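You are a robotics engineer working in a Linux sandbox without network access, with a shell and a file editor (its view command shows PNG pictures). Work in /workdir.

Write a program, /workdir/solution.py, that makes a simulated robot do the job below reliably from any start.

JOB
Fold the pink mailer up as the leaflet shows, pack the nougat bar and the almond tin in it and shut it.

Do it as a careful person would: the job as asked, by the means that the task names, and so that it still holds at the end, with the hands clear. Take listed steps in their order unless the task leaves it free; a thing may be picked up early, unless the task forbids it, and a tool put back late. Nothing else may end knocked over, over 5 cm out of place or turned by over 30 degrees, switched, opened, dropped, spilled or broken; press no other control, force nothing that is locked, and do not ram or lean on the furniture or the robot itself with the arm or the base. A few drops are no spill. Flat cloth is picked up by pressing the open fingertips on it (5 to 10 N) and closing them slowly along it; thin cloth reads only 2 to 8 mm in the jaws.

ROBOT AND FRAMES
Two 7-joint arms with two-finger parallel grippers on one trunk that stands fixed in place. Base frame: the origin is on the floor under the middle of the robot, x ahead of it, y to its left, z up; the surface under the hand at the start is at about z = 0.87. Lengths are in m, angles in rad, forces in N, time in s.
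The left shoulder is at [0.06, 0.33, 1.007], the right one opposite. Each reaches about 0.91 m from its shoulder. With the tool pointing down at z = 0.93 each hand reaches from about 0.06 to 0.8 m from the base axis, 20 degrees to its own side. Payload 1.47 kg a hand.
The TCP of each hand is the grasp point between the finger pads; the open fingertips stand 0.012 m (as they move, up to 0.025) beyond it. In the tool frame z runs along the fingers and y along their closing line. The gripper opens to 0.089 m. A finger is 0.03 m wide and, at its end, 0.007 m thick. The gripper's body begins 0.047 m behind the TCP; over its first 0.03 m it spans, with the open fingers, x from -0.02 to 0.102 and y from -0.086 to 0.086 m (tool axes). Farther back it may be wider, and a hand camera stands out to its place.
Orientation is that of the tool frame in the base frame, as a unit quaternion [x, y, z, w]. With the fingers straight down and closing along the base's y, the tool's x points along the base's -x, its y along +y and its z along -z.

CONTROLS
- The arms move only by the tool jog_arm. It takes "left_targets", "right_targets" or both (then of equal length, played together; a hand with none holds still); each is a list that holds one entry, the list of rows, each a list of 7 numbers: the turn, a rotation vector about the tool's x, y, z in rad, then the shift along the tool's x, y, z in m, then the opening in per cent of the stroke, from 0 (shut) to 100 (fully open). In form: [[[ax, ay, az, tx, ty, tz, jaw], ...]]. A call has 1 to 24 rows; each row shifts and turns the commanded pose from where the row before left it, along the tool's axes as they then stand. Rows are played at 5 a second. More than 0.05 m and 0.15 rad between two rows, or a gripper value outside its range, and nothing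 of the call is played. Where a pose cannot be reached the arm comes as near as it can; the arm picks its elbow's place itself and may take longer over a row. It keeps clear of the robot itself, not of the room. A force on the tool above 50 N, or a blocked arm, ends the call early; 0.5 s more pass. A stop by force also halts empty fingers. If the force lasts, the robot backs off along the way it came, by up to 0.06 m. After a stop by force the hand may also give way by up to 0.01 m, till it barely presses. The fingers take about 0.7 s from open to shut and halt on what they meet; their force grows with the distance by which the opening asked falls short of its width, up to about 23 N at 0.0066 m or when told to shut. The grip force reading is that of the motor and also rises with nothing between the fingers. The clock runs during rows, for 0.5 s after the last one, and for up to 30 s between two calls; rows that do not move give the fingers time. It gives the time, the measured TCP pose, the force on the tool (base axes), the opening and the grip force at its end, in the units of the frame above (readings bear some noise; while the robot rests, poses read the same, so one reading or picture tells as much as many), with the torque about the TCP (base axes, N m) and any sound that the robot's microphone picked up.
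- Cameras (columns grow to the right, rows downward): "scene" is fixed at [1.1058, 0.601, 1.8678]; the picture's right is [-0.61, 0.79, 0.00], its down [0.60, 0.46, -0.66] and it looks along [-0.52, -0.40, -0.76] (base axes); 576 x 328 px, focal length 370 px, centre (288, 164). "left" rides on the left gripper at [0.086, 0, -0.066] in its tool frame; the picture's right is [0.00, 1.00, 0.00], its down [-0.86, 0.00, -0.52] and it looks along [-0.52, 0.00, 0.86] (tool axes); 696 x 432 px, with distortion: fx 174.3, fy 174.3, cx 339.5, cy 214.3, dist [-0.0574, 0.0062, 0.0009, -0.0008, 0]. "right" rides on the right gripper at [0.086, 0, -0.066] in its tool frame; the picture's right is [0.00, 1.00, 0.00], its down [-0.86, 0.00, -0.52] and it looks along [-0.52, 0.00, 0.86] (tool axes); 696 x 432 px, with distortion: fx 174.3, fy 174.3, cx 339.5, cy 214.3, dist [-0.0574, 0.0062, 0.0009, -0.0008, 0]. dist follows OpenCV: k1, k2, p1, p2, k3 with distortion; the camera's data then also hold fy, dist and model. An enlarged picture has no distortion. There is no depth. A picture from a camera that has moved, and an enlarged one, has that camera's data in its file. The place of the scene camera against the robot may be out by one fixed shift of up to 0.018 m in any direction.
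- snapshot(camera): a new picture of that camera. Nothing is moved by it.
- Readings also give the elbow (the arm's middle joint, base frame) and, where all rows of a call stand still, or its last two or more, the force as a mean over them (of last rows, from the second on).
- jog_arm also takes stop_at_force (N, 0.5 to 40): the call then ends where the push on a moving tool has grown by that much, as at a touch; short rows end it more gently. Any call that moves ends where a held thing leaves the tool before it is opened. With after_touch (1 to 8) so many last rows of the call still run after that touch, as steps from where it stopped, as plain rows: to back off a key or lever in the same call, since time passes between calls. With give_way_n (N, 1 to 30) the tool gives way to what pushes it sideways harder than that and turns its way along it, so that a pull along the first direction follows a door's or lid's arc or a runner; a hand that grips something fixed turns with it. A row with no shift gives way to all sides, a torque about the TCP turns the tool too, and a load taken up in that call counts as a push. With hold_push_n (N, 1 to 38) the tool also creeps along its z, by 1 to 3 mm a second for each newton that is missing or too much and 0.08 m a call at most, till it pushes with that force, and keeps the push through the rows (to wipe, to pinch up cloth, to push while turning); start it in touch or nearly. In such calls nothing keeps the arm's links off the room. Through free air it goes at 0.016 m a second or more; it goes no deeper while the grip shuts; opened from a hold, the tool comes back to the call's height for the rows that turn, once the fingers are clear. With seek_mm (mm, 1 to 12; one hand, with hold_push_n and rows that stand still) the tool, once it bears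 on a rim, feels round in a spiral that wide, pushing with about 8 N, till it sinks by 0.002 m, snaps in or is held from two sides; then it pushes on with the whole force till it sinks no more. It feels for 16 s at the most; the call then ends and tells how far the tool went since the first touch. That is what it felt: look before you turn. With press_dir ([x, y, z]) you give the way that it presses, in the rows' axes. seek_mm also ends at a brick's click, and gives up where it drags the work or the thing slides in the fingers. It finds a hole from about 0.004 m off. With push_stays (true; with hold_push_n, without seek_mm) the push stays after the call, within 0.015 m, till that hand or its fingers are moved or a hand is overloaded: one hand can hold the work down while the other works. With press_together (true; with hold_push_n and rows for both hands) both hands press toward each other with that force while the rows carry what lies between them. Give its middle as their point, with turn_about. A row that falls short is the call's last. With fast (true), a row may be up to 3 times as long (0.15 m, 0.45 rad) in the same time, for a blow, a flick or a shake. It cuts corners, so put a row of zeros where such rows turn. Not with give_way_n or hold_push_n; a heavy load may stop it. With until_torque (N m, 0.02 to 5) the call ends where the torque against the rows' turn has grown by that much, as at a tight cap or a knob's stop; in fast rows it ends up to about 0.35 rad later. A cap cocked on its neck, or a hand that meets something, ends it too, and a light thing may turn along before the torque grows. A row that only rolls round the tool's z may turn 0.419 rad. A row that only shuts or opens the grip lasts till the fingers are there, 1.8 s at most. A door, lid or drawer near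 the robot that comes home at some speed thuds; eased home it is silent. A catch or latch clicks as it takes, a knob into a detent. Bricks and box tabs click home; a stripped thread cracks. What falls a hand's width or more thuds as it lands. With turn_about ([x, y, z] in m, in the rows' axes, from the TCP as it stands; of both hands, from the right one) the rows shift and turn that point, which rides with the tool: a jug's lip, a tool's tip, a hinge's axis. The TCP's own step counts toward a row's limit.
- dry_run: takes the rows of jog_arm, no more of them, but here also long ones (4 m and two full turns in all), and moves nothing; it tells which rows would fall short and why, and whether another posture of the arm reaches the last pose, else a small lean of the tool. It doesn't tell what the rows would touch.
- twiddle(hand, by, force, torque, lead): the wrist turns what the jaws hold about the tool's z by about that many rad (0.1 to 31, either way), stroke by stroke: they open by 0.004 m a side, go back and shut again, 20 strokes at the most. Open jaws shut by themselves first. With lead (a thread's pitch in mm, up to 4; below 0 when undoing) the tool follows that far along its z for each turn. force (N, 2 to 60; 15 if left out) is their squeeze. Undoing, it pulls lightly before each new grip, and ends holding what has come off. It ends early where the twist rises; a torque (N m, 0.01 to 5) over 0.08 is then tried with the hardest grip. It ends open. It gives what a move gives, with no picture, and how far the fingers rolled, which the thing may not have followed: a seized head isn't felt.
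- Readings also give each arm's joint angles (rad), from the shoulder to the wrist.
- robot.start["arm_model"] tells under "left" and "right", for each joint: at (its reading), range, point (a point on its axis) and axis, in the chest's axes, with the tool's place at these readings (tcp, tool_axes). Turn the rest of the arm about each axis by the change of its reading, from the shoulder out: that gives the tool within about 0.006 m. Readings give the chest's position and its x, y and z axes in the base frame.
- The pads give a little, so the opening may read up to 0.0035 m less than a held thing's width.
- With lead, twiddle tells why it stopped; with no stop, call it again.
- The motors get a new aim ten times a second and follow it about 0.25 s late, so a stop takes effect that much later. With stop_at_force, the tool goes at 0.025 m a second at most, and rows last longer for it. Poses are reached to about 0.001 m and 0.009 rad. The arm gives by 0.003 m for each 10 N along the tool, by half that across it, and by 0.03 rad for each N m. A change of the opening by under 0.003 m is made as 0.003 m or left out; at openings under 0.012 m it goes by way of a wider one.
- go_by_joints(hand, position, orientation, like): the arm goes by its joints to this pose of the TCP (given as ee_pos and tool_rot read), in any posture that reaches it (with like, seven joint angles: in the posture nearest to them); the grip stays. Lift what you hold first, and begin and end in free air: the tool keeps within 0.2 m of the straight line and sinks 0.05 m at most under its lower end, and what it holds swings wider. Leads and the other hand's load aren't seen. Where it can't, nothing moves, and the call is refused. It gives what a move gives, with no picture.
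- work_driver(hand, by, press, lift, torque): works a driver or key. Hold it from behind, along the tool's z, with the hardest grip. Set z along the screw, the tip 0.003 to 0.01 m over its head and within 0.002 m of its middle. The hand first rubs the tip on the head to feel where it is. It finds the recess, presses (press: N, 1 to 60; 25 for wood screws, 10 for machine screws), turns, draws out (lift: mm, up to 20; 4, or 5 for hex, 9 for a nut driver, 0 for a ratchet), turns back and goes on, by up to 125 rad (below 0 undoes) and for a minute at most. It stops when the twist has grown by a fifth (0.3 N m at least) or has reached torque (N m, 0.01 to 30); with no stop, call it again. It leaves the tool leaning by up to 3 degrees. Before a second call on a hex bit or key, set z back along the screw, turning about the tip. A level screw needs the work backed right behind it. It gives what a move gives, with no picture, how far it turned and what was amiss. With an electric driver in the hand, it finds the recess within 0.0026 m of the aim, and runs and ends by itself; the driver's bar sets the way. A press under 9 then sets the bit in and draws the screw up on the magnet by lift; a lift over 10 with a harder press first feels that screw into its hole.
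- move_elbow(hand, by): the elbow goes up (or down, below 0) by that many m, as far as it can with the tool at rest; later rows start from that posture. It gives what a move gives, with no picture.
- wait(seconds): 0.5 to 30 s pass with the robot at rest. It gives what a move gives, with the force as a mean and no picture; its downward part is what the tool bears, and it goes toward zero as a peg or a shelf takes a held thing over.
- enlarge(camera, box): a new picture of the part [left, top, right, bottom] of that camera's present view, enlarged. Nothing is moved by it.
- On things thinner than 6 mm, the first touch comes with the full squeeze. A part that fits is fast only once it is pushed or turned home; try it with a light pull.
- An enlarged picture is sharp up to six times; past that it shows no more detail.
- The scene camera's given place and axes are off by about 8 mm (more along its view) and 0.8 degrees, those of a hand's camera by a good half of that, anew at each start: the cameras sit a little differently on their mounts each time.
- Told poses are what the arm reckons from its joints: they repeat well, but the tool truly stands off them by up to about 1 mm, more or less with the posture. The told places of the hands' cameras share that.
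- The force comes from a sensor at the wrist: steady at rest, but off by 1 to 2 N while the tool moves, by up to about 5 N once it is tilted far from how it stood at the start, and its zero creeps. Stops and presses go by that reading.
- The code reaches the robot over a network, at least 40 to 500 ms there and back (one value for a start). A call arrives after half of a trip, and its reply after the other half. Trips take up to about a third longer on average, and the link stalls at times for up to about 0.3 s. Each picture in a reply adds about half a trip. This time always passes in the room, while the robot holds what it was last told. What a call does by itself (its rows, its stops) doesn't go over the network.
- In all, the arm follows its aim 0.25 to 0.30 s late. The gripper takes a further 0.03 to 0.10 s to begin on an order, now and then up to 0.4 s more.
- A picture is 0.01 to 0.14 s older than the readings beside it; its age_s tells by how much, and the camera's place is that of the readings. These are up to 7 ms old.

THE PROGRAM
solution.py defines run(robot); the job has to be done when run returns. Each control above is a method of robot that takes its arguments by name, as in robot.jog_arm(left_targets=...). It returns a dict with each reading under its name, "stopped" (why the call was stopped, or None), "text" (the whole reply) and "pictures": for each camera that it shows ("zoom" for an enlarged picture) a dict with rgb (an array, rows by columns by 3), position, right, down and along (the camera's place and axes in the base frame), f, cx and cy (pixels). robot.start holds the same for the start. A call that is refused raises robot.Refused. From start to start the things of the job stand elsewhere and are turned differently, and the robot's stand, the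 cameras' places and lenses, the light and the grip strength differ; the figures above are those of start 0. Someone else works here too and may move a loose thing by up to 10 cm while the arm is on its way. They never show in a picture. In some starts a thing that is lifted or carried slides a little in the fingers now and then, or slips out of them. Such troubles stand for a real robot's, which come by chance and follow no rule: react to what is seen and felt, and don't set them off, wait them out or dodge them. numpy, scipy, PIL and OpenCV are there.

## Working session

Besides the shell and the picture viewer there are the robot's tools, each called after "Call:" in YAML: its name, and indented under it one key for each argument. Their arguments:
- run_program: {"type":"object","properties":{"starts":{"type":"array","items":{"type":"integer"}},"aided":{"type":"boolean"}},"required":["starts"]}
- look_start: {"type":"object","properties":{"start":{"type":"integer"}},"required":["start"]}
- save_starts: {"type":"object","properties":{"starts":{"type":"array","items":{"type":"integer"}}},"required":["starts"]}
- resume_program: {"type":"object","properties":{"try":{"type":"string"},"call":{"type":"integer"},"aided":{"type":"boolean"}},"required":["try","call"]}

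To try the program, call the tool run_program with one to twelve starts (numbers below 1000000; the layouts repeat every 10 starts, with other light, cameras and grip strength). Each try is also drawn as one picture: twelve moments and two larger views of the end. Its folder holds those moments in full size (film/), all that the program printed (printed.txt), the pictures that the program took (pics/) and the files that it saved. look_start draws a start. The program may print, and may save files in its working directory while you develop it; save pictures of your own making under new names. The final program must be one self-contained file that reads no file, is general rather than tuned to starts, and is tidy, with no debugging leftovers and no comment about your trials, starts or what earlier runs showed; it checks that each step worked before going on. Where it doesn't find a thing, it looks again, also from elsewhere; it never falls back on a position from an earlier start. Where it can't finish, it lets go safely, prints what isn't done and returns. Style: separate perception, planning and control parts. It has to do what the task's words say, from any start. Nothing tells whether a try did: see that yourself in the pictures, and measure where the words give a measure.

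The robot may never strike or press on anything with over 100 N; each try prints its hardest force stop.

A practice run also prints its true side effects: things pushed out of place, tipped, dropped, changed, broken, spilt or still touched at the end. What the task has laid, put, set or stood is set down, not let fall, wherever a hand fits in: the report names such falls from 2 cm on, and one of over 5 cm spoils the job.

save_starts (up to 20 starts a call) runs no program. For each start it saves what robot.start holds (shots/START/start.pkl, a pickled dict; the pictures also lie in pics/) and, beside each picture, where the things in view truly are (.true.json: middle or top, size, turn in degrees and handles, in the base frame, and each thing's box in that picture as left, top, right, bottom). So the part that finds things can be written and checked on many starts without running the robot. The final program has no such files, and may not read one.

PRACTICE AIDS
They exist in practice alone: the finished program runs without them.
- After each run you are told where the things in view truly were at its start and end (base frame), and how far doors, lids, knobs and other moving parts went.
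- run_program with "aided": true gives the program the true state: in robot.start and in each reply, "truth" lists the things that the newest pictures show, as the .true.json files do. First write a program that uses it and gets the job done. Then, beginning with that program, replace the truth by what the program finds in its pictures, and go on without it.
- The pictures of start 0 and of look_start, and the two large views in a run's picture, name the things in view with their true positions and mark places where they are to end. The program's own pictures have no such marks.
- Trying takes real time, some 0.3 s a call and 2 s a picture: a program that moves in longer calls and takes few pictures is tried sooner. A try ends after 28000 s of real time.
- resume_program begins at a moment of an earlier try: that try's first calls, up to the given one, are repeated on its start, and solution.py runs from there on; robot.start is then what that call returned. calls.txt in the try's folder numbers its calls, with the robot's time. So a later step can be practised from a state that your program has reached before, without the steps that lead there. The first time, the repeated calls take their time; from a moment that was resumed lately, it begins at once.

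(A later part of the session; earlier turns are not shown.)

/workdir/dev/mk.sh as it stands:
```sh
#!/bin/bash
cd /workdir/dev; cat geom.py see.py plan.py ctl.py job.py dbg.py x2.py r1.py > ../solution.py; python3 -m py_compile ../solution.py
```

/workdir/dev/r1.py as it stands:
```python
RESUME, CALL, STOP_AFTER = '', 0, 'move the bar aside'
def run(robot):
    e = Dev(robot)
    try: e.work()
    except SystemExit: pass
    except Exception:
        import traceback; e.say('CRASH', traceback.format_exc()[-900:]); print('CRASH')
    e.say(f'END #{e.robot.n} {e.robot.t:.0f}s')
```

Call:
run_program:
  starts: [12]
  aided: true

```text
start 12: the program ran to its end; ended at 45 s after 25 calls; force stops 0; side effects: none; picture: runs/042_start12/film.png
truly, at the start (base frame, m): pink mailer middle [0.581, -0.102, 0.871], turned -49.0 degrees; nougat bar middle [0.625, -0.327, 0.879], turned -94.0 degrees; pink mailer inside top [0.584, -0.099, 0.873], turned -49.0 degrees; almond tin middle [0.66, 0.272, 0.88], turned 107.0 degrees; pink mailer left inner wall middle [0.458, 0.042, 0.871], turned to -0.0 degrees (shut 90.0, open 0.0); pink mailer left wall top middle [0.48, 0.016, 0.871], turned to -0.0 degrees (shut 90.0, open 0.0); pink mailer left outer wall middle [0.503, -0.011, 0.871], turned to 0.0 degrees (shut 90.0, open 0.0); pink mailer left front ear middle [0.444, -0.075, 0.871], turned to 0.0 degrees (shut 90.0, open 0.0); mailer leaflet middle [0.483, 0.416, 1.003], turned 91.0 degrees; pink mailer left back ear middle [0.575, 0.038, 0.871], turned to 0.0 degrees (shut 90.0, open 0.0); pink mailer left lid wing middle [0.648, 0.088, 0.871], turned to 0.0 degrees (shut 90.0, open 0.0)
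truly, at the end (base frame, m): pink mailer middle [0.581, -0.102, 0.871], turned -49.0 degrees; nougat bar middle [0.643, -0.541, 0.879], turned 160.0 degrees; pink mailer inside top [0.584, -0.099, 0.873], turned -49.0 degrees; almond tin middle [0.66, 0.272, 0.88], turned 107.0 degrees; pink mailer left inner wall middle [0.458, 0.042, 0.871], turned to -0.0 degrees (shut 90.0, open 0.0); pink mailer right front ear middle [0.587, -0.242, 0.871], turned to 0.0 degrees (shut 90.0, open 0.0); pink mailer left wall top middle [0.48, 0.016, 0.871], turned to -0.0 degrees (shut 90.0, open 0.0); pink mailer front wall middle [0.515, -0.159, 0.871], turned to -0.0 degrees (shut 90.0, open 0.0); pink mailer left outer wall middle [0.503, -0.011, 0.871], turned to 0.0 degrees (shut 90.0, open 0.0); mailer leaflet middle [0.483, 0.416, 1.003], turned 91.0 degrees; pink mailer left back ear middle [0.575, 0.038, 0.871], turned to 0.0 degrees (shut 90.0, open 0.0); pink mailer left front ear middle [0.444, -0.075, 0.871], turned to 0.0 degrees (shut 90.0, open 0.0); pink mailer right outer wall middle [0.66, -0.193, 0.871], turned to 0.0 degrees (shut 90.0, open 0.0); pink mailer right wall top middle [0.682, -0.219, 0.871], turned to -0.0 degrees (shut 90.0, open 0.0); pink mailer left lid wing middle [0.648, 0.088, 0.871], turned to 0.0 degrees (shut 90.0, open 0.0); pink mailer right inner wall middle [0.705, -0.245, 0.871], turned to -0.0 degrees (shut 90.0, open 0.0)
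truly, parts that move: pink mailer left inner wall turns from 90 (shut) to 0 (open) degrees: -0 at the start, -0 to -0 on the way, -0 at the end; pink mailer left wall top turns from 90 (shut) to 0 (open) degrees: -0 at the start, -0 to -0 on the way, -0 at the end; pink mailer left outer wall turns from 90 (shut) to 0 (open) degrees: 0 at the start, 0 to 0 on the way, 0 at the end; pink mailer left front ear turns from 90 (shut) to 0 (open) degrees: 0 at the start, 0 to 0 on the way, 0 at the end; pink mailer left back ear turns from 90 (shut) to 0 (open) degrees: 0 at the start, 0 to 0 on the way, 0 at the end; pink mailer left lid wing turns from 90 (shut) to 0 (open) degrees: 0 at the start, 0 to 0 on the way, 0 at the end; pink mailer right front ear turns from 90 (shut) to 0 (open) degrees: 0 at the start, 0 to 0 on the way, 0 at the end; pink mailer front wall turns from 90 (shut) to 0 (open) degrees: -0 at the start, -0 to -0 on the way, -0 at the end
```

```bash
cd /workdir/dev; cut -c1-170 ../runs/042_start12/full.txt; sed -i "s/0, 'move the bar aside'/0, None/" r1.py; ./mk.sh
```

```text
#1 2s get_ready:6  r tip=[ 318.5 -635.2  265.2] F=[0 0 0] op=0.0 off=[ 581.3 -102. ],-49  
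#2 5s get_ready:7 go_by_joints r tip=[ 441.7 -380.   269.2] F=[0 0 0] op=0.0 off=[ 581.2 -102. ],-49  
#3 6s get_ready:8  r tip=[ 442.4 -380.2  268.7] F=[0 1 0] op=0.0 off=[ 581.2 -102. ],-49  
#4 7s get_ready:6  l tip=[368.8 131.4 345.6] F=[0 0 0] op=0.0 off=[ 581.2 -102. ],-49  
#5 12s get_ready:7 go_by_joints l tip=[392.  140.4 348.7] F=[0 0 0] op=0.0 off=[ 581.2 -102. ],-49  
#6 13s get_ready:8  l tip=[393.  139.9 348.7] F=[0 0 0] op=0.0 off=[ 581.2 -102. ],-49  
#7 14s withdraw:1<get_ready:9  l tip=[392.4 140.3 298.6] F=[0 0 0] op=0.0 r tip=[ 442.8 -380.2  268.8] F=[0 0 0] op=0.0 off=[ 581.2 -102. ],-49  
#8 14s survey:2 snapshot off=[ 581.2 -102. ],-49  
#9 14s survey:2 snapshot off=[ 581.2 -102. ],-49  
#9 survey [ 580. -110.] -48
#10 14s look:6 enlarge off=[-5.1  6.2],-1  
#11 14s look:6 enlarge off=[-5.1  6.2],-1  
#11 L1 lr moved=[-1.5  2. ],-1 err=[ 3.7 -4.1],-0.0 cov=0.96 
== #11 14s move the bar aside
#12 14s find:5<pick:1 snapshot off=[-3.7  4.1],0  
#13 24s pick:4<park_bar:2  r tip=[ 196.9 -114.4  104.6] F=[0 0 0] op=62.0 off=[-3.8  4.2],0  
#14 24s pick:8<park_bar:2 enlarge off=[-3.8  4.2],0  
#15 26s pick:14<park_bar:2  r tip=[ 199.3 -108.8   40.7] F=[0 0 0] op=62.0 off=[-3.8  4.2],0  
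#16 28s pick:15<park_bar:2  r tip=[ 199.3 -108.1    5.6] F=[0 0 1] op=62.0 off=[-3.8  4.2],0  
#17 30s pick:16<park_bar:2  r tip=[ 200.2 -108.5    5.2] F=[0 0 0] op=34.4 off=[-3.8  4.2],0  
   load True 34.4 [ 2.2  0.2 18.8]
#18 34s carry_item:1<park_bar:3  r tip=[ 366.6 -236.8   24.7] F=[ 0  0 -1] op=34.4 off=[-3.7  4.1],0  
   load True 34.4 [ 2.4  0.1 19.3]
#19 36s set_down:3<park_bar:4  r tip=[ 367.1 -236.5    3.6] F=[0 0 1] op=34.4 off=[-3.7  4.1],0  STOP stopped in row 1 (right hand): the force
#20 38s set_down:7<park_bar:4  r tip=[ 365.8 -235.8    5.7] F=[0 0 0] op=44.0 off=[-3.7  4.1],0  
#21 40s set_down:9<park_bar:4  r tip=[ 366.4 -236.8   80.6] F=[0 0 1] op=44.0 off=[-3.7  4.1],0  
#22 43s withdraw:1<park_bar:5  r tip=[ 116.5 -281.6  270.2] F=[0 0 0] op=44.0 off=[-3.7  4.1],0  
#23 43s look:6 enlarge off=[-3.7  4.1],0  
#24 43s look:6 enlarge off=[-3.7  4.1],0  
#24 L2 lr moved=[ 0.4 -0. ],0 err=[ 4.1 -4.2],0.0 cov=0.96 
#25 43s find:5<bar_parked:1 snapshot off=[-4.1  4.2],-0  
END #25 43s
```

Call:
run_program:
  starts: [11,12,15,17,19]
  aided: true

```text
start 11: the program ran to its end; ended at 1024 s after 420 calls; force stops 0; side effects: none; picture: runs/043_start11/film.png
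truly, at the start (base frame, m): pink mailer middle [0.524, 0.031, 0.871], turned 9.0 degrees; nougat bar middle [0.583, -0.24, 0.879], turned 17.0 degrees; pink mailer inside top [0.524, 0.035, 0.873], turned 9.0 degrees; almond tin middle [0.583, 0.416, 0.88], turned 118.0 degrees; pink mailer left front ear middle [0.43, -0.072, 0.871], turned to 0.0 degrees (shut 90.0, open 0.0); pink mailer left wall top middle [0.372, 0.006, 0.871], turned to -0.0 degrees (shut 90.0, open 0.0); pink mailer left inner wall middle [0.338, 0.0, 0.871], turned to -0.0 degrees (shut 90.0, open 0.0); pink mailer left outer wall middle [0.406, 0.011, 0.871], turned to 0.0 degrees (shut 90.0, open 0.0); pink mailer front wall middle [0.539, -0.056, 0.871], turned to -0.0 degrees (shut 90.0, open 0.0); pink mailer left back ear middle [0.402, 0.099, 0.871], turned to 0.0 degrees (shut 90.0, open 0.0); pink mailer left lid wing middle [0.397, 0.187, 0.871], turned to 0.0 degrees (shut 90.0, open 0.0); pink mailer back wall middle [0.51, 0.118, 0.871], turned to -0.0 degrees (shut 90.0, open 0.0); pink mailer right front ear middle [0.647, -0.037, 0.871], turned to 0.0 degrees (shut 90.0, open 0.0); pink mailer tuck flap middle [0.483, 0.285, 0.871], turned to 0.0 degrees (shut 90.0, open 0.0); pink mailer lid middle [0.496, 0.203, 0.871], turned to 0.0 degrees (shut 90.0, open 0.0); pink mailer right outer wall middle [0.643, 0.05, 0.871], turned to 0.0 degrees (shut 90.0, open 0.0)
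truly, at the end (base frame, m): pink mailer middle [0.53, -0.049, 0.871], turned -115.0 degrees; nougat bar middle [0.642, -0.541, 0.879], turned -20.0 degrees; pink mailer inside top [0.533, -0.05, 0.873], turned -115.0 degrees; almond tin middle [0.583, 0.416, 0.88], turned 118.0 degrees; pink mailer right lid wing middle [0.565, -0.17, 0.985], turned to 37.1 degrees (shut 90.0, open 0.0); pink mailer left wall top middle [0.566, 0.029, 0.934], turned to 92.9 degrees (shut 90.0, open 0.0); pink mailer left front ear middle [0.537, 0.042, 0.902], turned to 89.5 degrees (shut 90.0, open 0.0); pink mailer front wall middle [0.479, -0.025, 0.903], turned to 90.1 degrees (shut 90.0, open 0.0); pink mailer right wall top middle [0.494, -0.126, 0.934], turned to 92.9 degrees (shut 90.0, open 0.0); pink mailer left outer wall middle [0.567, 0.032, 0.903], turned to 89.6 degrees (shut 90.0, open 0.0); pink mailer left inner wall middle [0.564, 0.025, 0.903], turned to 86.4 degrees (shut 90.0, open 0.0); pink mailer right outer wall middle [0.493, -0.129, 0.903], turned to 89.6 degrees (shut 90.0, open 0.0); pink mailer right back ear middle [0.523, -0.139, 0.902], turned to 89.5 degrees (shut 90.0, open 0.0); pink mailer right inner wall middle [0.496, -0.122, 0.903], turned to 86.5 degrees (shut 90.0, open 0.0); pink mailer right front ear middle [0.465, -0.113, 0.902], turned to 89.5 degrees (shut 90.0, open 0.0); pink mailer tuck flap middle [0.658, -0.108, 1.042], turned to 17.8 degrees (shut 90.0, open 0.0)
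truly, parts that move: pink mailer left front ear turns from 90 (shut) to 0 (open) degrees: 0 at the start, -24 to 164.2 on the way, 89.5 at the end; pink mailer left wall top turns from 90 (shut) to 0 (open) degrees: -0 at the start, -0 to 98.8 on the way, 92.9 at the end; pink mailer left inner wall turns from 90 (shut) to 0 (open) degrees: -0 at the start, -0 to 109.1 on the way, 86.4 at the end; pink mailer left outer wall turns from 90 (shut) to 0 (open) degrees: 0 at the start, 0 to 90.4 on the way, 89.6 at the end; pink mailer front wall turns from 90 (shut) to 0 (open) degrees: -0 at the start, -0 to 145.1 on the way, 90.1 at the end; pink mailer left back ear turns from 90 (shut) to 0 (open) degrees: 0 at the start, -66.5 to 151.9 on the way, 89.5 at the end; pink mailer left lid wing turns from 90 (shut) to 0 (open) degrees: 0 at the start, 0 to 4.5 on the way, 1.2 at the end; pink mailer back wall turns from 90 (shut) to 0 (open) degrees: -0 at the start, -0 to 157.4 on the way, 89.2 at the end
roll in and lock the right side wall: stopped in row 10 (left hand): the arm was blocked (forearm on something outside); the commanded pose is now the measured one
Stopped: 4 tries have failed. Not done: fold in the right wing; fold in the left wing; pack the nougat bar; draw the bar to the front wall; pack the almond tin; crease the tuck flap; shut the lid.

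start 12: the program ran to its end; ended at 1252 s after 490 calls; force stops 0; side effects: none; picture: runs/043_start12/film.png
truly, at the start (base frame, m): pink mailer middle [0.581, -0.102, 0.871], turned -49.0 degrees; nougat bar middle [0.625, -0.327, 0.879], turned -94.0 degrees; pink mailer inside top [0.584, -0.099, 0.873], turned -49.0 degrees; almond tin middle [0.66, 0.272, 0.88], turned 107.0 degrees; pink mailer left inner wall middle [0.458, 0.042, 0.871], turned to -0.0 degrees (shut 90.0, open 0.0); pink mailer left wall top middle [0.48, 0.016, 0.871], turned to -0.0 degrees (shut 90.0, open 0.0); pink mailer left outer wall middle [0.503, -0.011, 0.871], turned to 0.0 degrees (shut 90.0, open 0.0); pink mailer left front ear middle [0.444, -0.075, 0.871], turned to 0.0 degrees (shut 90.0, open 0.0); mailer leaflet middle [0.483, 0.416, 1.003], turned 91.0 degrees; pink mailer left back ear middle [0.575, 0.038, 0.871], turned to 0.0 degrees (shut 90.0, open 0.0); pink mailer left lid wing middle [0.648, 0.088, 0.871], turned to 0.0 degrees (shut 90.0, open 0.0)
truly, at the end (base frame, m): pink mailer middle [0.483, -0.085, 0.871], turned 99.0 degrees; nougat bar middle [0.51, -0.079, 0.882], turned 99.0 degrees; pink mailer inside top [0.479, -0.086, 0.873], turned 99.0 degrees; almond tin middle [0.461, -0.089, 0.883], turned 115.0 degrees; pink mailer right wall top middle [0.469, -0.001, 0.934], turned to 92.7 degrees (shut 90.0, open 0.0); pink mailer left wall top middle [0.497, -0.169, 0.934], turned to 92.6 degrees (shut 90.0, open 0.0); pink mailer right outer wall middle [0.468, 0.002, 0.903], turned to 89.6 degrees (shut 90.0, open 0.0); pink mailer right lid wing middle [0.469, -0.009, 0.909], turned to 89.2 degrees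 (shut 90.0, open 0.0); pink mailer right inner wall middle [0.469, -0.005, 0.903], turned to 86.6 degrees (shut 90.0, open 0.0); pink mailer left outer wall middle [0.497, -0.173, 0.903], turned to 89.6 degrees (shut 90.0, open 0.0); pink mailer left lid wing middle [0.494, -0.162, 0.909], turned to 89.0 degrees (shut 90.0, open 0.0); pink mailer right front ear middle [0.5, 0.004, 0.902], turned to 89.5 degrees (shut 90.0, open 0.0); pink mailer left inner wall middle [0.496, -0.166, 0.903], turned to 86.7 degrees (shut 90.0, open 0.0); pink mailer lid middle [0.482, -0.085, 0.932], turned to 91.4 degrees (shut 90.0, open 0.0); pink mailer back wall middle [0.427, -0.095, 0.903], turned to 90.9 degrees (shut 90.0, open 0.0); pink mailer tuck flap middle [0.536, -0.077, 0.902], turned to 88.1 degrees (shut 90.0, open 0.0)
truly, parts that move: pink mailer left inner wall turns from 90 (shut) to 0 (open) degrees: -0 at the start, -0 to 111.1 on the way, 86.7 at the end; pink mailer left wall top turns from 90 (shut) to 0 (open) degrees: -0 at the start, -0 to 96.6 on the way, 92.6 at the end; pink mailer left outer wall turns from 90 (shut) to 0 (open) degrees: 0 at the start, 0 to 90.4 on the way, 89.6 at the end; pink mailer left front ear turns from 90 (shut) to 0 (open) degrees: 0 at the start, -23.3 to 159.3 on the way, 89.5 at the end; pink mailer left back ear turns from 90 (shut) to 0 (open) degrees: 0 at the start, -60.2 to 149.4 on the way, 89.5 at the end; pink mailer left lid wing turns from 90 (shut) to 0 (open) degrees: 0 at the start, 0 to 149.2 on the way, 89 at the end; pink mailer right front ear turns from 90 (shut) to 0 (open) degrees: 0 at the start, -23.3 to 157.1 on the way, 89.5 at the end; pink mailer front wall turns from 90 (shut) to 0 (open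) degrees: -0 at the start, -0 to 144.9 on the way, 89.4 at the end
raise the front wall: stopped in row 7 (left hand): the arm was blocked; the commanded pose is now the measured one
Stopped: 4 tries have failed. Not done: shut the lid.

start 15: the program ran to its end; ended at 793 s after 316 calls; force stops 0; side effects: none; picture: runs/043_start15/film.png
truly, at the start (base frame, m): pink mailer middle [0.554, 0.05, 0.871], turned 154.0 degrees; nougat bar middle [0.573, -0.273, 0.879], turned -9.0 degrees; pink mailer inside top [0.552, 0.047, 0.873], turned 154.0 degrees; almond tin middle [0.632, 0.357, 0.88], turned 90.0 degrees; mailer leaflet middle [0.422, 0.569, 1.003], turned 81.0 degrees
truly, at the end (base frame, m): pink mailer middle [0.528, -0.051, 0.871], turned -115.0 degrees; nougat bar middle [0.643, -0.54, 0.879], turned -20.0 degrees; pink mailer inside top [0.532, -0.052, 0.873], turned -115.0 degrees; almond tin middle [0.632, 0.357, 0.88], turned 90.0 degrees; pink mailer right lid wing middle [0.559, -0.159, 0.992], turned to 69.8 degrees (shut 90.0, open 0.0); pink mailer left wall top middle [0.564, 0.027, 0.934], turned to 92.7 degrees (shut 90.0, open 0.0); pink mailer left front ear middle [0.536, 0.04, 0.902], turned to 89.5 degrees (shut 90.0, open 0.0); pink mailer right wall top middle [0.492, -0.128, 0.934], turned to 92.8 degrees (shut 90.0, open 0.0); pink mailer front wall middle [0.477, -0.027, 0.903], turned to 89.9 degrees (shut 90.0, open 0.0); pink mailer left outer wall middle [0.566, 0.03, 0.903], turned to 89.6 degrees (shut 90.0, open 0.0); pink mailer left inner wall middle [0.563, 0.023, 0.903], turned to 86.6 degrees (shut 90.0, open 0.0); pink mailer right outer wall middle [0.491, -0.131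, 0.903], turned to 89.6 degrees (shut 90.0, open 0.0); pink mailer right back ear middle [0.521, -0.141, 0.902], turned to 89.5 degrees (shut 90.0, open 0.0); pink mailer right inner wall middle [0.494, -0.124, 0.903], turned to 86.5 degrees (shut 90.0, open 0.0); pink mailer tuck flap middle [0.65, -0.108, 1.047], turned to 17.8 degrees (shut 90.0, open 0.0); pink mailer left lid wing middle [0.653, 0.002, 0.978], turned to 1.3 degrees (shut 90.0, open 0.0)
truly, parts that move: pink mailer tuck flap turns from 90 (shut) to 0 (open) degrees: 0 at the start, 0 to 47.4 on the way, 17.8 at the end; pink mailer left lid wing turns from 90 (shut) to 0 (open) degrees: 0 at the start, 0 to 3.6 on the way, 1.3 at the end; pink mailer lid turns from 90 (shut) to 0 (open) degrees: 0 at the start, -66.3 to 12.8 on the way, -37.4 at the end; pink mailer right lid wing turns from 90 (shut) to 0 (open) degrees: 0 at the start, 0 to 150.9 on the way, 69.8 at the end; pink mailer right inner wall turns from 90 (shut) to 0 (open) degrees: -0 at the start, -0 to 110.7 on the way, 86.5 at the end; pink mailer right wall top turns from 90 (shut) to 0 (open) degrees: -0 at the start, -0 to 96.1 on the way, 92.8 at the end; pink mailer right outer wall turns from 90 (shut) to 0 (open) degrees: 0 at the start, -6.5 to 90.5 on the way, 89.6 at the end; pink mailer right front ear turns from 90 (shut) to 0 (open) degrees: 0 at the start, -26.9 to 158.3 on the way, 89.5 at the end
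Stopped: 4 tries have failed. Not done: fold in the right wing; fold in the left wing; pack the nougat bar; draw the bar to the front wall; pack the almond tin; crease the tuck flap; shut the lid.

start 17: the program ran to its end; ended at 1234 s after 522 calls; force stops 0; side effects: none; picture: runs/043_start17/film.png
truly, at the start (base frame, m): pink mailer middle [0.576, 0.013, 0.871], turned -4.0 degrees; nougat bar middle [0.618, -0.272, 0.879], turned -21.0 degrees; pink mailer inside top [0.576, 0.017, 0.873], turned -4.0 degrees; almond tin middle [0.587, 0.368, 0.88], turned 84.0 degrees; mailer leaflet middle [0.412, 0.534, 1.003], turned 92.0 degrees; pink mailer left front ear middle [0.46, -0.066, 0.871], turned to 0.0 degrees (shut 90.0, open 0.0); pink mailer left inner wall middle [0.387, 0.026, 0.871], turned to -0.0 degrees (shut 90.0, open 0.0); pink mailer left wall top middle [0.422, 0.024, 0.871], turned to -0.0 degrees (shut 90.0, open 0.0); pink mailer left outer wall middle [0.456, 0.021, 0.871], turned to 0.0 degrees (shut 90.0, open 0.0); pink mailer front wall middle [0.57, -0.075, 0.871], turned to -0.0 degrees (shut 90.0, open 0.0); pink mailer left back ear middle [0.472, 0.107, 0.871], turned to 0.0 degrees (shut 90.0, open 0.0); pink mailer right front ear middle [0.68, -0.081, 0.871], turned to 0.0 degrees (shut 90.0, open 0.0); pink mailer back wall middle [0.582, 0.101, 0.871], turned to -0.0 degrees (shut 90.0, open 0.0)
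truly, at the end (base frame, m): pink mailer middle [0.491, -0.081, 0.871], turned 100.0 degrees; nougat bar middle [0.517, -0.075, 0.882], turned -80.0 degrees; pink mailer inside top [0.487, -0.082, 0.873], turned 100.0 degrees; almond tin middle [0.468, -0.086, 0.883], turned 92.0 degrees; pink mailer right wall top middle [0.476, 0.002, 0.934], turned to 92.9 degrees (shut 90.0, open 0.0); pink mailer left wall top middle [0.506, -0.165, 0.935], turned to 89.9 degrees (shut 90.0, open 0.0); pink mailer right outer wall middle [0.475, 0.006, 0.903], turned to 89.6 degrees (shut 90.0, open 0.0); pink mailer right lid wing middle [0.476, -0.006, 0.909], turned to 90.5 degrees (shut 90.0, open 0.0); pink mailer right inner wall middle [0.477, -0.001, 0.903], turned to 86.5 degrees (shut 90.0, open 0.0); pink mailer right front ear middle [0.507, 0.008, 0.902], turned to 89.5 degrees (shut 90.0, open 0.0); pink mailer left outer wall middle [0.506, -0.169, 0.903], turned to 89.6 degrees (shut 90.0, open 0.0); pink mailer left lid wing middle [0.503, -0.158, 0.909], turned to 89.7 degrees (shut 90.0, open 0.0); pink mailer left inner wall middle [0.505, -0.162, 0.904], turned to 89.4 degrees (shut 90.0, open 0.0); pink mailer lid middle [0.49, -0.082, 0.932], turned to 91.5 degrees (shut 90.0, open 0.0); pink mailer back wall middle [0.436, -0.091, 0.903], turned to 90.8 degrees (shut 90.0, open 0.0); pink mailer tuck flap middle [0.544, -0.072, 0.902], turned to 88.1 degrees (shut 90.0, open 0.0)
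truly, parts that move: pink mailer left front ear turns from 90 (shut) to 0 (open) degrees: 0 at the start, -26.8 to 160.8 on the way, 89.5 at the end; pink mailer left inner wall turns from 90 (shut) to 0 (open) degrees: -0 at the start, -0 to 111 on the way, 89.4 at the end; pink mailer left wall top turns from 90 (shut) to 0 (open) degrees: -0 at the start, -0 to 91.8 on the way, 89.9 at the end; pink mailer left outer wall turns from 90 (shut) to 0 (open) degrees: 0 at the start, 0 to 90.5 on the way, 89.6 at the end; pink mailer front wall turns from 90 (shut) to 0 (open) degrees: -0 at the start, -0 to 146.1 on the way, 89.7 at the end; pink mailer left back ear turns from 90 (shut) to 0 (open) degrees: 0 at the start, -52.7 to 148.1 on the way, 89.5 at the end; pink mailer right front ear turns from 90 (shut) to 0 (open) degrees: 0 at the start, -26.8 to 142.9 on the way, 89.5 at the end; pink mailer back wall turns from 90 (shut) to 0 (open) degrees: -0 at the start, -0 to 153.2 on the way, 90.8 at the end
roll in and lock the right side wall: stopped in row 9 (left hand): the arm was blocked (forearm on something outside); the commanded pose is now the measured one
Stopped: 4 tries have failed. Not done: shut the lid.

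start 19: the program ran to its end; ended at 1318 s after 541 calls; force stops 0; side effects: none; picture: runs/043_start19/film.png
truly, at the start (base frame, m): pink mailer middle [0.571, 0.084, 0.871], turned 49.0 degrees; nougat bar middle [0.597, -0.204, 0.879], turned 16.0 degrees; pink mailer inside top [0.568, 0.087, 0.873], turned 49.0 degrees; almond tin middle [0.635, 0.418, 0.88], turned 90.0 degrees; pink mailer tuck flap middle [0.378, 0.254, 0.871], turned to 0.0 degrees (shut 90.0, open 0.0); pink mailer lid middle [0.44, 0.199, 0.871], turned to 0.0 degrees (shut 90.0, open 0.0); pink mailer right lid wing middle [0.506, 0.275, 0.871], turned to 0.0 degrees (shut 90.0, open 0.0); pink mailer left lid wing middle [0.374, 0.124, 0.871], turned to 0.0 degrees (shut 90.0, open 0.0); pink mailer back wall middle [0.505, 0.143, 0.871], turned to -0.0 degrees (shut 90.0, open 0.0); pink mailer right back ear middle [0.579, 0.224, 0.871], turned to -0.0 degrees (shut 90.0, open 0.0); pink mailer left back ear middle [0.434, 0.059, 0.871], turned to 0.0 degrees (shut 90.0, open 0.0); pink mailer right outer wall middle [0.651, 0.175, 0.871], turned to 0.0 degrees (shut 90.0, open 0.0); mailer leaflet middle [0.43, 0.594, 1.003], turned 93.0 degrees; pink mailer left outer wall middle [0.492, -0.006, 0.871], turned to 0.0 degrees (shut 90.0, open 0.0); pink mailer right wall top middle [0.674, 0.201, 0.871], turned to -0.0 degrees (shut 90.0, open 0.0); pink mailer left wall top middle [0.469, -0.032, 0.871], turned to -0.0 degrees (shut 90.0, open 0.0)
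truly, at the end (base frame, m): pink mailer middle [0.482, -0.081, 0.871], turned 99.0 degrees; nougat bar middle [0.51, -0.074, 0.882], turned -82.0 degrees; pink mailer inside top [0.478, -0.081, 0.873], turned 99.0 degrees; almond tin middle [0.46, -0.084, 0.883], turned 98.0 degrees; pink mailer right wall top middle [0.47, 0.004, 0.934], turned to 92.0 degrees (shut 90.0, open 0.0); pink mailer left wall top middle [0.495, -0.165, 0.934], turned to 92.7 degrees (shut 90.0, open 0.0); pink mailer right lid wing middle [0.47, -0.004, 0.909], turned to 89.2 degrees (shut 90.0, open 0.0); pink mailer right outer wall middle [0.469, 0.007, 0.903], turned to 89.6 degrees (shut 90.0, open 0.0); pink mailer right inner wall middle [0.47, 0.0, 0.903], turned to 87.3 degrees (shut 90.0, open 0.0); pink mailer right front ear middle [0.501, 0.008, 0.902], turned to 89.5 degrees (shut 90.0, open 0.0); pink mailer left outer wall middle [0.496, -0.168, 0.903], turned to 89.6 degrees (shut 90.0, open 0.0); pink mailer left lid wing middle [0.493, -0.157, 0.909], turned to 89.0 degrees (shut 90.0, open 0.0); pink mailer left inner wall middle [0.494, -0.161, 0.903], turned to 86.6 degrees (shut 90.0, open 0.0); pink mailer lid middle [0.482, -0.081, 0.932], turned to 91.5 degrees (shut 90.0, open 0.0); pink mailer back wall middle [0.427, -0.089, 0.903], turned to 90.9 degrees (shut 90.0, open 0.0); pink mailer tuck flap middle [0.536, -0.073, 0.902], turned to 88.1 degrees (shut 90.0, open 0.0)
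truly, parts that move: pink mailer tuck flap turns from 90 (shut) to 0 (open) degrees: 0 at the start, 0 to 116 on the way, 88.1 at the end; pink mailer lid turns from 90 (shut) to 0 (open) degrees: 0 at the start, -68.7 to 91.5 on the way, 91.5 at the end; pink mailer right lid wing turns from 90 (shut) to 0 (open) degrees: 0 at the start, -1 to 153.2 on the way, 89.2 at the end; pink mailer left lid wing turns from 90 (shut) to 0 (open) degrees: 0 at the start, 0 to 150 on the way, 89 at the end; pink mailer back wall turns from 90 (shut) to 0 (open) degrees: -0 at the start, -0 to 156.1 on the way, 90.9 at the end; pink mailer right back ear turns from 90 (shut) to 0 (open) degrees: -0 at the start, -62.3 to 154.7 on the way, 89.5 at the end; pink mailer left back ear turns from 90 (shut) to 0 (open) degrees: 0 at the start, -62.3 to 149.3 on the way, 89.5 at the end; pink mailer right outer wall turns from 90 (shut) to 0 (open) degrees: 0 at the start, -13.6 to 90.5 on the way, 89.6 at the end
move the bar aside: the nougat bar is not between the fingers
Stopped: 4 tries have failed. Not done: shut the lid.
```

```bash
cd /workdir/runs; cut -c1-175 043_start12/log.txt
```

```text
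#9 survey [ 580. -110.] -48
#11 L1 lr moved=[-1.3  1.8],-1 err=[ 4.  -4.3],-0.0 cov=0.97 
== #11 15s move the bar aside
#24 L2 lr moved=[-0.2  0.1],-0 err=[ 3.8 -4.2],-0.0 cov=0.97 
== #25 44s slide the blank within reach
#34 L3 lr moved=[   5.5 -146.4],0 err=[ 3.2 -4.7],-0.3 cov=0.96 
#43 L4 lr moved=[-18.9  -4.4],-44 err=[ 6.  -0.8],-0.0 cov=0.96 
#52 L5 lr moved=[-31.9  -0.9],-37 err=[5.5 3.3],0.1 cov=0.94 
#61 L6 lr moved=[-9.7 -0.7],-10 err=[4.8 3.7],0.3 cov=0.93 
#70 L7 lr moved=[-20.1   6.2],-25 err=[2.  4.6],0.3 cov=0.95 
#77 L8 lr moved=[-6.8 -3.4],-6 err=[1.6 4.7],0.4 cov=0.95 
#79 L9 lr moved=[0.1 0. ],0 err=[1.6 4.8],0.4 cov=0.95 
== #79 137s measure the blank
#93 L10 lr moved=[-2.  -4.6],-0 err=[-0.3  0.2],0.2 cov=0.97 
== #93 166s raise the front wall
#97 L11 l moved=[-1.9 -1.2],-0 err=[-0.4 -0.7],-0.1 cov=0.94 
#105 L12 l moved=[-3.4  6.1],-0 err=[-0.5  0.2],-0.1 cov=0.92 front=15/16
  !! #111 raise_front_wall:12 the left wrist leant on something, up to 19 N | stopped in row 7 (left hand): the arm was blocked; the commanded pose is now the measured one
  TROUBLE #111 stopped in row 7 (left hand): the arm was blocked; the commanded pose is now the measured one
#119 L13 lr moved=[-0.1  0.2],0 err=[-0.6  0.5],-0.1 cov=0.97 front=34/35
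  NOT DONE #119 front=34
#123 L14 l moved=[-1.6 -0.2],-0 err=[ 0.  -0.1],-0.1 cov=0.93 
#134 L15 lr moved=[-0.9  1.2],0 err=[-0.6  1. ],-0.4 cov=0.94 front=85/86
== #134 280s raise the back wall
#138 L16 r moved=[-1.8  4.1],0 err=[-0.4  1.1],-0.1 cov=0.94 
#150 L17 r moved=[-0.6 -0.8],-0 err=[-0.7  1. ],-0.1 cov=0.92 
#170 L18 lr moved=[-0.6 -5.5],2 err=[-0.9  0.5],0.3 cov=0.91 back=88/87 lid=-33/-33 tuck=26/18
== #170 380s fold in the right ears
#175 L19 r moved=[1.1 1.4],0 err=[0.  1.4],0.2 cov=0.89 
#193 L20 rr moved=[-1.  -0.6],-0 err=[-0.   1.2],0.1 cov=0.95 back=79/79 RBE=91/92 RFE=92/92
== #193 453s fold in the left ears
#200 L21 lr moved=[-1.  -1.5],0 err=[ 0.2 -0.8],-0.2 cov=0.95 
#204 L22 r moved=[ 0.4 -0.1],-0 err=[-0.6 -0.6],-0.1 cov=0.92 
#222 L23 rr moved=[-0.3  0. ],0 err=[-0.9 -0.5],-0.0 cov=0.92 back=74/73 LBE=87/86 LFE=94/94
== #222 541s roll in and lock the left side wall
#223 L24 r moved=[-0.   0.1],-0 err=[-0.9 -0.5],-0.0 cov=0.90 
  !! #239 lock_roll:5<roll_side:13 heard: click, click
#251 L25 rr moved=[ 0.5 -0.2],0 err=[-1.  -0.6],0.1 cov=0.88 LI=90/86 LO=90/90 LT=90/93
== #251 610s roll in and lock the right side wall
#259 L26 lr moved=[0.2 1.3],-0 err=[0.3 1. ],0.0 cov=0.94 
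#263 L27 r moved=[-0.1  0.9],1 err=[0.6 1.1],0.4 cov=0.91 
  !! #278 lock_roll:5<roll_side:13 heard: click, click
#291 L28 rr moved=[-0.3 -0.9],0 err=[-0.2  0.3],0.4 cov=0.92 RI=90/86 RO=90/90 RT=90/93
== #291 709s fold in the right wing
#292 L29 r moved=[ 0.  -0.2],0 err=[-0.1  0.1],0.4 cov=0.88 
#305 L30 rr moved=[0.1 0.5],0 err=[0.  0.6],0.5 cov=0.91 RW=91/91
== #305 750s fold in the left wing
#312 L31 lr moved=[-5.5 -2. ],-0 err=[-0.2 -0.9],-0.2 cov=0.92 
#316 L32 r moved=[-1.2 -2.1],0 err=[-1.2 -1.4],-0.3 cov=0.77 
#327 L33 rr moved=[-0.4  0.7],-1 err=[-1.3 -1.1],-0.6 cov=0.89 LW=88/88
== #327 816s pack the nougat bar
#332 L34 lr moved=[0.6 0.4],0 err=[-1.  -0.9],-0.4 cov=0.92 
#340 L35 l moved=[ 0.6 -0. ],0 err=[-0.1 -0.7],-0.1 cov=0.89 
#349 L36 lr moved=[-0.5  6.9],-0 err=[-0.7 -0.8],-0.2 cov=0.92 
   in tray nougat bar [-0.  -6.   2.7] [ 1.9 -6.1 12. ]
== #349 864s draw the bar to the front wall
   in tray nougat bar [-0.  -6.   2.7] [ 1.9 -6.1 12. ]
#358 L39 lr moved=[ 0.  -1.9],-0 err=[-0.6 -0.7],-0.2 cov=0.90 
   in tray nougat bar [ -0.  -27.    2.7] [  1.3 -26.5  12. ]
== #358 886s pack the almond tin
#366 L41 r moved=[-0.7 -0. ],-0 err=[-1.  -0.7],-0.4 cov=0.80 
#374 L42 lr moved=[1.  2.3],0 err=[-0.7 -0.7],-0.5 cov=0.92 
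   in tray almond tin [-1.  21.   2.7] [-0.8 22.3 13. ]
== #374 919s crease the tuck flap
#376 L44 r moved=[-0.7 -0.1],-0 err=[-1.2 -0.8],-0.4 cov=0.81 
#379 L45 r moved=[-1.9 -0.6],-0 err=[-1.4 -0.7],-0.6 cov=0.78 
#389 L46 r moved=[-1.5 -0.1],0 err=[-1.6 -0.7],-0.0 cov=0.85 lid=-30/-32 tuck=65/66
== #389 963s shut the lid
#410 L47 rlr moved=[ 0.1 -1.9],1 err=[-0.3 -1.1],0.0 cov=0.95 lid=95/91 tuck=70/88
  NOT DONE #410 back=89 front=90 LBE=90 LFE=90 LI=90 LO=90 LT=90 LW=88 lid=95 RBE=90 RFE=90 RI=90 RO=90 RT=90 RW=88 tuck=70
#412 L48 r moved=[-1.1  0.4],-0 err=[-1.4 -0.9],-0.2 cov=0.89 tuck=70/88
#415 L49 r moved=[-1.9 -0.6],-0 err=[-2.2 -0.7],-0.3 cov=0.91 tuck=70/88
#437 L50 rlr moved=[ 0.9 -0.7],0 err=[-0.2 -1.4],-0.1 cov=0.95 lid=95/91 tuck=70/88
  NOT DONE #437 back=89 front=90 LBE=90 LFE=90 LI=90 LO=90 LT=90 LW=90 lid=95 RBE=90 RFE=90 RI=90 RO=90 RT=90 RW=88 tuck=70
#439 L51 r moved=[-1.   0.2],-0 err=[-1.5 -1.2],-0.2 cov=0.88 tuck=70/88
#442 L52 r moved=[-2.3 -0.6],-0 err=[-2.4 -1.1],-0.1 cov=0.91 tuck=70/88
#463 L53 rlr moved=[ 1.3 -0.4],0 err=[-0.5 -1.5],-0.2 cov=0.96 lid=95/91 tuck=70/88
  NOT DONE #463 back=89 front=90 LBE=90 LFE=90 LI=90 LO=90 LT=90 LW=92 lid=95 RBE=90 RFE=90 RI=90 RO=90 RT=90 RW=88 tuck=70
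#465 L54 r moved=[-0.9  0.5],-0 err=[-1.5 -0.7],-0.4 cov=0.90 tuck=70/88
#468 L55 r moved=[-2.3 -0.6],-0 err=[-2.1 -0.6],-0.1 cov=0.91 tuck=70/88
#490 L56 rlr moved=[ 1.2 -0.8],0 err=[-0.9 -1.1],0.1 cov=0.96 lid=95/91 tuck=70/88
  NOT DONE #490 back=89 front=90 LBE=90 LFE=90 LI=90 LO=90 LT=90 LW=94 lid=95 RBE=90 RFE=90 RI=90 RO=90 RT=90 RW=90 tuck=70
END #490 1251s
```

```bash
cd /workdir/runs; for s in 11 15; do echo START $s; awk '/roll in and lock the right/,0' 043_start$s/log.txt | cut -c1-150 | grep -v "NOT DONE"; done; for s in 11 15 17 19; do echo START $s; grep -a "TROUBLE\|NOT DONE\|!!" 043_start$s/log.txt | grep -v "heard: click" | cut -c1-150 | head -9; done
```

```text
START 11
== #320 748s roll in and lock the right side wall
  !! #321 carry:6<present:7 the left forearm leant on something, up to 54 N | hardest press of base, trunk or arm so far: 52 N | stopped in row 10 (le
  TROUBLE #321 stopped in row 10 (left hand): the arm was blocked (forearm on something outside); the commanded pose is now the measured one
  !! #322 let_go:10 hardest press of base, trunk or arm so far: 52 N
  !! #323 let_go:11 hardest press of base, trunk or arm so far: 52 N
  !! #324 withdraw:1<let_go:12 hardest press of base, trunk or arm so far: 52 N
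#326 L34 lr moved=[ 0.7 -1. ],-0 err=[ 2.3 -0.7],-0.2 cov=0.88 RI=0/1 RO=0/-1 RT=0/1 RW=0/47 tuck=24/18
  !! #327 hover:2<take_handle:6 hardest press of base, trunk or arm so far: 52 N
  !! #328 take_handle:7<present:5 hardest press of base, trunk or arm so far: 52 N
  !! #329 take_handle:8<present:5 hardest press of base, trunk or arm so far: 52 N
  !! #330 carry:6<present:7 hardest press of base, trunk or arm so far: 52 N
  !! #331 carry:6<present:7 hardest press of base, trunk or arm so far: 52 N
#332 L35 r moved=[-2.8 -0.3],-0 err=[-2.1  0.7],-0.0 cov=0.86 RW=0/47
  !! #333 raise_side:2<roll_side:6 hardest press of base, trunk or arm so far: 52 N
  !! #334 hover:2<raise_side:5 hardest press of base, trunk or arm so far: 52 N
  !! #335 raise_side:6<roll_side:6 hardest press of base, trunk or arm so far: 52 N
  !! #336 raise_side:8<roll_side:6 hardest press of base, trunk or arm so far: 52 N
  !! #337 raise_side:9<roll_side:6 hardest press of base, trunk or arm so far: 52 N
  !! #338 raise_side:10<roll_side:6 hardest press of base, trunk or arm so far: 52 N
  !! #339 roll_side:11 hardest press of base, trunk or arm so far: 52 N
  !! #340 squeeze_roll:3<roll_side:12 hardest press of base, trunk or arm so far: 52 N
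  !! #341 squeeze_roll:5<roll_side:12 hardest press of base, trunk or arm so far: 52 N
  !! #342 squeeze_roll:5<roll_side:12 hardest press of base, trunk or arm so far: 52 N
  !! #343 squeeze_roll:5<roll_side:12 hardest press of base, trunk or arm so far: 52 N
  !! #344 squeeze_roll:3<roll_side:12 hardest press of base, trunk or arm so far: 52 N
  !! #345 squeeze_roll:5<roll_side:12 hardest press of base, trunk or arm so far: 52 N
  !! #346 squeeze_roll:9<roll_side:12 hardest press of base, trunk or arm so far: 52 N
  !! #347 lock_roll:5<roll_side:13 hardest press of base, trunk or arm so far: 52 N
  !! #348 lock_roll:5<roll_side:13 heard: click, click | hardest press of base, trunk or arm so far: 52 N
  !! #349 lock_roll:6<roll_side:13 hardest press of base, trunk or arm so far: 52 N
  !! #350 lock_roll:7<roll_side:13 hardest press of base, trunk or arm so far: 52 N
  !! #351 lock_roll:9<roll_side:13 hardest press of base, trunk or arm so far: 52 N
  !! #352 lock_roll:10<roll_side:13 hardest press of base, trunk or arm so far: 52 N
  !! #353 lock_roll:11<roll_side:13 hardest press of base, trunk or arm so far: 52 N
  !! #354 lock_roll:12<roll_side:13 hardest press of base, trunk or arm so far: 52 N
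  !! #355 roll_side:14 hardest press of base, trunk or arm so far: 52 N
  !! #356 look_from:2<glance:3 hardest press of base, trunk or arm so far: 52 N
  !! #357 look_from:2<glance:3 hardest press of base, trunk or arm so far: 52 N
  !! #359 withdraw:1<look_from:4 hardest press of base, trunk or arm so far: 52 N
  !! #360 withdraw:4<look_from:4 hardest press of base, trunk or arm so far: 52 N
#361 L36 rr moved=[-0.1 -0. ],1 err=[-2.1  0.5],0.5 cov=0.85 RI=90/86 RO=90/90 RT=90/93 RW=0/46
== #361 848s fold in the right wing
#362 L37 r moved=[-0.3  0.3],0 err=[-2.4  0.7],0.6 cov=0.82 RW=0/46
  !! #363 hover:2<fold_wing:5 hardest press of base, trunk or arm so far: 52 N
  !! #364 hover:2<fold_wing:5 hardest press of base, trunk or arm so far: 52 N
  !! #365 fold_wing:6 hardest press of base, trunk or arm so far: 52 N
  !! #366 fold_wing:7 hardest press of base, trunk or arm so far: 52 N
  !! #367 fold_wing:7 hardest press of base, trunk or arm so far: 52 N
  !! #368 fold_wing:8 hardest press of base, trunk or arm so far: 52 N
  !! #369 fold_wing:9 hardest press of base, trunk or arm so far: 52 N
  !! #370 step_away:1<fold_wing:10 hardest press of base, trunk or arm so far: 52 N
  !! #371 look_from:2<glance:3 hardest press of base, trunk or arm so far: 52 N
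  !! #372 look_from:2<glance:3 hardest press of base, trunk or arm so far: 52 N
  !! #374 withdraw:1<look_from:4 hardest press of base, trunk or arm so far: 52 N
#375 L38 rr moved=[-0.3 -0. ],-0 err=[-2.7  0.7],0.4 cov=0.92 RW=39/38
#376 L39 r moved=[ 0.1 -0. ],0 err=[-2.6  0.7],0.5 cov=0.85 
  !! #377 hover:2<fold_wing:5 hardest press of base, trunk or arm so far: 52 N
  !! #378 hover:2<fold_wing:5 hardest press of base, trunk or arm so far: 52 N
  !! #379 fold_wing:6 hardest press of base, trunk or arm so far: 52 N
  !! #380 fold_wing:7 hardest press of base, trunk or arm so far: 52 N
  !! #381 fold_wing:7 hardest press of base, trunk or arm so far: 52 N
  !! #382 fold_wing:8 hardest press of base, trunk or arm so far: 52 N
  !! #383 fold_wing:9 hardest press of base, trunk or arm so far: 52 N
  !! #384 step_away:1<fold_wing:10 hardest press of base, trunk or arm so far: 52 N
  !! #385 look_from:2<glance:3 hardest press of base, trunk or arm so far: 52 N
  !! #386 look_from:2<glance:3 hardest press of base, trunk or arm so far: 52 N
  !! #388 withdraw:1<look_from:4 hardest press of base, trunk or arm so far: 52 N
#389 L40 rr moved=[0.4 0.1],-0 err=[-2.2  0.8],0.5 cov=0.92 RW=37/37
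#390 L41 r moved=[-0.   0.1],0 err=[-2.2  0.9],0.5 cov=0.88 
  !! #391 hover:2<fold_wing:5 hardest press of base, trunk or arm so far: 52 N
  !! #392 hover:2<fold_wing:5 hardest press of base, trunk or arm so far: 52 N
  !! #393 fold_wing:6 hardest press of base, trunk or arm so far: 52 N
  !! #394 fold_wing:7 hardest press of base, trunk or arm so far: 52 N
  !! #395 fold_wing:7 hardest press of base, trunk or arm so far: 52 N
  !! #396 fold_wing:8 hardest press of base, trunk or arm so far: 52 N
  !! #397 fold_wing:9 hardest press of base, trunk or arm so far: 52 N
  !! #398 step_away:1<fold_wing:10 hardest press of base, trunk or arm so far: 52 N
  !! #399 look_from:2<glance:3 hardest press of base, trunk or arm so far: 52 N
  !! #400 look_from:2<glance:3 hardest press of base, trunk or arm so far: 52 N
  !! #402 withdraw:1<look_from:4 hardest press of base, trunk or arm so far: 52 N
#403 L42 rr moved=[0.3 0. ],0 err=[-1.9  0.9],0.5 cov=0.91 RW=40/39
#404 L43 r moved=[0.2 0.2],0 err=[-1.6  0.7],0.4 cov=0.85 
  !! #405 hover:2<fold_wing:5 hardest press of base, trunk or arm so far: 52 N
  !! #406 hover:2<fold_wing:5 hardest press of base, trunk or arm so far: 52 N
  !! #407 fold_wing:6 hardest press of base, trunk or arm so far: 52 N
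  !! #408 fold_wing:7 hardest press of base, trunk or arm so far: 52 N
  !! #409 fold_wing:7 hardest press of base, trunk or arm so far: 52 N
  !! #410 fold_wing:8 hardest press of base, trunk or arm so far: 52 N
  !! #411 fold_wing:9 hardest press of base, trunk or arm so far: 52 N
  !! #412 step_away:1<fold_wing:10 hardest press of base, trunk or arm so far: 52 N
  !! #413 look_from:2<glance:3 hardest press of base, trunk or arm so far: 52 N
  !! #414 look_from:2<glance:3 hardest press of base, trunk or arm so far: 52 N
  !! #416 withdraw:1<look_from:4 hardest press of base, trunk or arm so far: 52 N
#417 L44 rr moved=[-0.6 -0.3],-0 err=[-2.2  0.4],0.3 cov=0.92 RW=37/37
  !! #418 let_go:10 hardest press of base, trunk or arm so far: 52 N
  !! #419 let_go:11 hardest press of base, trunk or arm so far: 52 N
  !! #420 withdraw:1<let_go:12 hardest press of base, trunk or arm so far: 52 N
END #420 1024s
START 15
== #221 533s roll in and lock the right side wall
#229 L23 lr moved=[ 1.3 -2.2],-0 err=[-0.5 -0.8],0.1 cov=0.87 RW=0/33
#233 L24 r moved=[ 0.9 -0.4],0 err=[ 0.9 -0.6],0.3 cov=0.84 RW=0/33
  !! #244 lock_roll:5<roll_side:13 heard: click, click
#257 L25 rr moved=[-0.5  0. ],0 err=[ 0.8 -0.6],0.6 cov=0.85 RI=90/86 RO=90/90 RT=90/93 RW=0/33
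== #257 622s fold in the right wing
#258 L26 r moved=[-0.1  0.1],0 err=[ 0.8 -0.5],0.6 cov=0.78 RW=0/33
#271 L27 rr moved=[-0.2  0.6],-0 err=[-0.2 -0.7],0.6 cov=0.91 RW=54/54
#272 L28 r moved=[0.3 0. ],0 err=[ 0.1 -0.7],0.6 cov=0.87 
#285 L29 rr moved=[-0.2 -0.2],-0 err=[ 0.8 -0.4],0.6 cov=0.91 RW=69/69
#286 L30 r moved=[ 0.2 -0.3],0 err=[ 1.  -0.7],0.7 cov=0.89 
#299 L31 rr moved=[-0.2  0.5],-0 err=[-0.1 -0.7],0.6 cov=0.93 RW=40/40
#300 L32 r moved=[ 0.2 -0. ],0 err=[ 0.1 -0.7],0.6 cov=0.84 
#313 L33 rr moved=[0.1 0.1],-0 err=[ 0.3 -0.6],0.6 cov=0.94 RW=70/70
END #316 793s
START 11
  NOT DONE #234 back=85 front=88 LBE=-35 LFE=-10 lid=-32 RBE=44 RFE=-8 tuck=17
  !! #321 carry:6<present:7 the left forearm leant on something, up to 54 N | hardest press of base, trunk or arm so far: 52 N | stopped in row 10 (le
  TROUBLE #321 stopped in row 10 (left hand): the arm was blocked (forearm on something outside); the commanded pose is now the measured one
  !! #322 let_go:10 hardest press of base, trunk or arm so far: 52 N
  !! #323 let_go:11 hardest press of base, trunk or arm so far: 52 N
  !! #324 withdraw:1<let_go:12 hardest press of base, trunk or arm so far: 52 N
  NOT DONE #326 back=89 front=90 LBE=90 LFE=90 LI=90 LO=90 LT=90 lid=-37 RBE=94 RFE=94 tuck=24
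  !! #327 hover:2<take_handle:6 hardest press of base, trunk or arm so far: 52 N
  !! #328 take_handle:7<present:5 hardest press of base, trunk or arm so far: 52 N
START 15
  NOT DONE #153 back=83 front=89 LBE=-26 LFE=-10 lid=-32 RBE=0 RFE=98 tuck=15
  NOT DONE #271 back=89 front=90 LBE=90 LFE=90 LI=90 LO=90 LT=90 lid=-38 RBE=90 RFE=90 RI=90 RO=90 RT=90 RW=54 tuck=20
  NOT DONE #285 back=89 front=90 LBE=90 LFE=90 LI=90 LO=90 LT=90 lid=-38 RBE=90 RFE=90 RI=90 RO=90 RT=90 RW=69 tuck=20
  NOT DONE #299 back=89 front=90 LBE=90 LFE=90 LI=90 LO=90 LT=90 lid=-38 RBE=90 RFE=90 RI=90 RO=90 RT=90 RW=40 tuck=20
  NOT DONE #313 back=89 front=90 LBE=90 LFE=90 LI=90 LO=90 LT=90 lid=-38 RBE=90 RFE=90 RI=90 RO=90 RT=90 RW=70 tuck=20
START 17
  NOT DONE #207 back=85 front=88 LBE=-27 LFE=-11 lid=-34 RBE=6 RFE=101 tuck=21
  !! #286 carry:6<present:7 the left forearm leant on something, up to 53 N | hardest press of base, trunk or arm so far: 51 N | stopped in row 9 (lef
  TROUBLE #286 stopped in row 9 (left hand): the arm was blocked (forearm on something outside); the commanded pose is now the measured one
  !! #287 let_go:10 hardest press of base, trunk or arm so far: 51 N
  !! #288 let_go:11 hardest press of base, trunk or arm so far: 51 N
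  !! #289 withdraw:1<let_go:12 hardest press of base, trunk or arm so far: 51 N
  NOT DONE #291 back=89 front=90 LBE=90 LFE=90 LI=90 LO=90 LT=90 lid=-36 RBE=96 RFE=85 tuck=23
  !! #292 hover:2<take_handle:6 hardest press of base, trunk or arm so far: 51 N
  !! #293 take_handle:7<present:5 hardest press of base, trunk or arm so far: 51 N
START 19
  TROUBLE #17 the nougat bar is not between the fingers
  NOT DONE #23 
  NOT DONE #219 back=84 front=87 LBE=-32 LFE=-12 lid=-38 RBE=15 RFE=97 tuck=24
  NOT DONE #461 back=89 front=90 LBE=90 LFE=90 LI=90 LO=90 LT=90 LW=89 lid=95 RBE=90 RFE=90 RI=90 RO=90 RT=90 RW=87 tuck=70
  NOT DONE #488 back=89 front=90 LBE=90 LFE=90 LI=90 LO=90 LT=90 LW=91 lid=95 RBE=90 RFE=90 RI=90 RO=90 RT=90 RW=88 tuck=70
  NOT DONE #514 back=89 front=90 LBE=90 LFE=90 LI=90 LO=90 LT=90 LW=93 lid=95 RBE=90 RFE=90 RI=90 RO=90 RT=90 RW=89 tuck=70
  NOT DONE #541 back=89 front=90 LBE=90 LFE=90 LI=90 LO=90 LT=90 LW=95 lid=95 RBE=90 RFE=90 RI=90 RO=90 RT=90 RW=89 tuck=70
```

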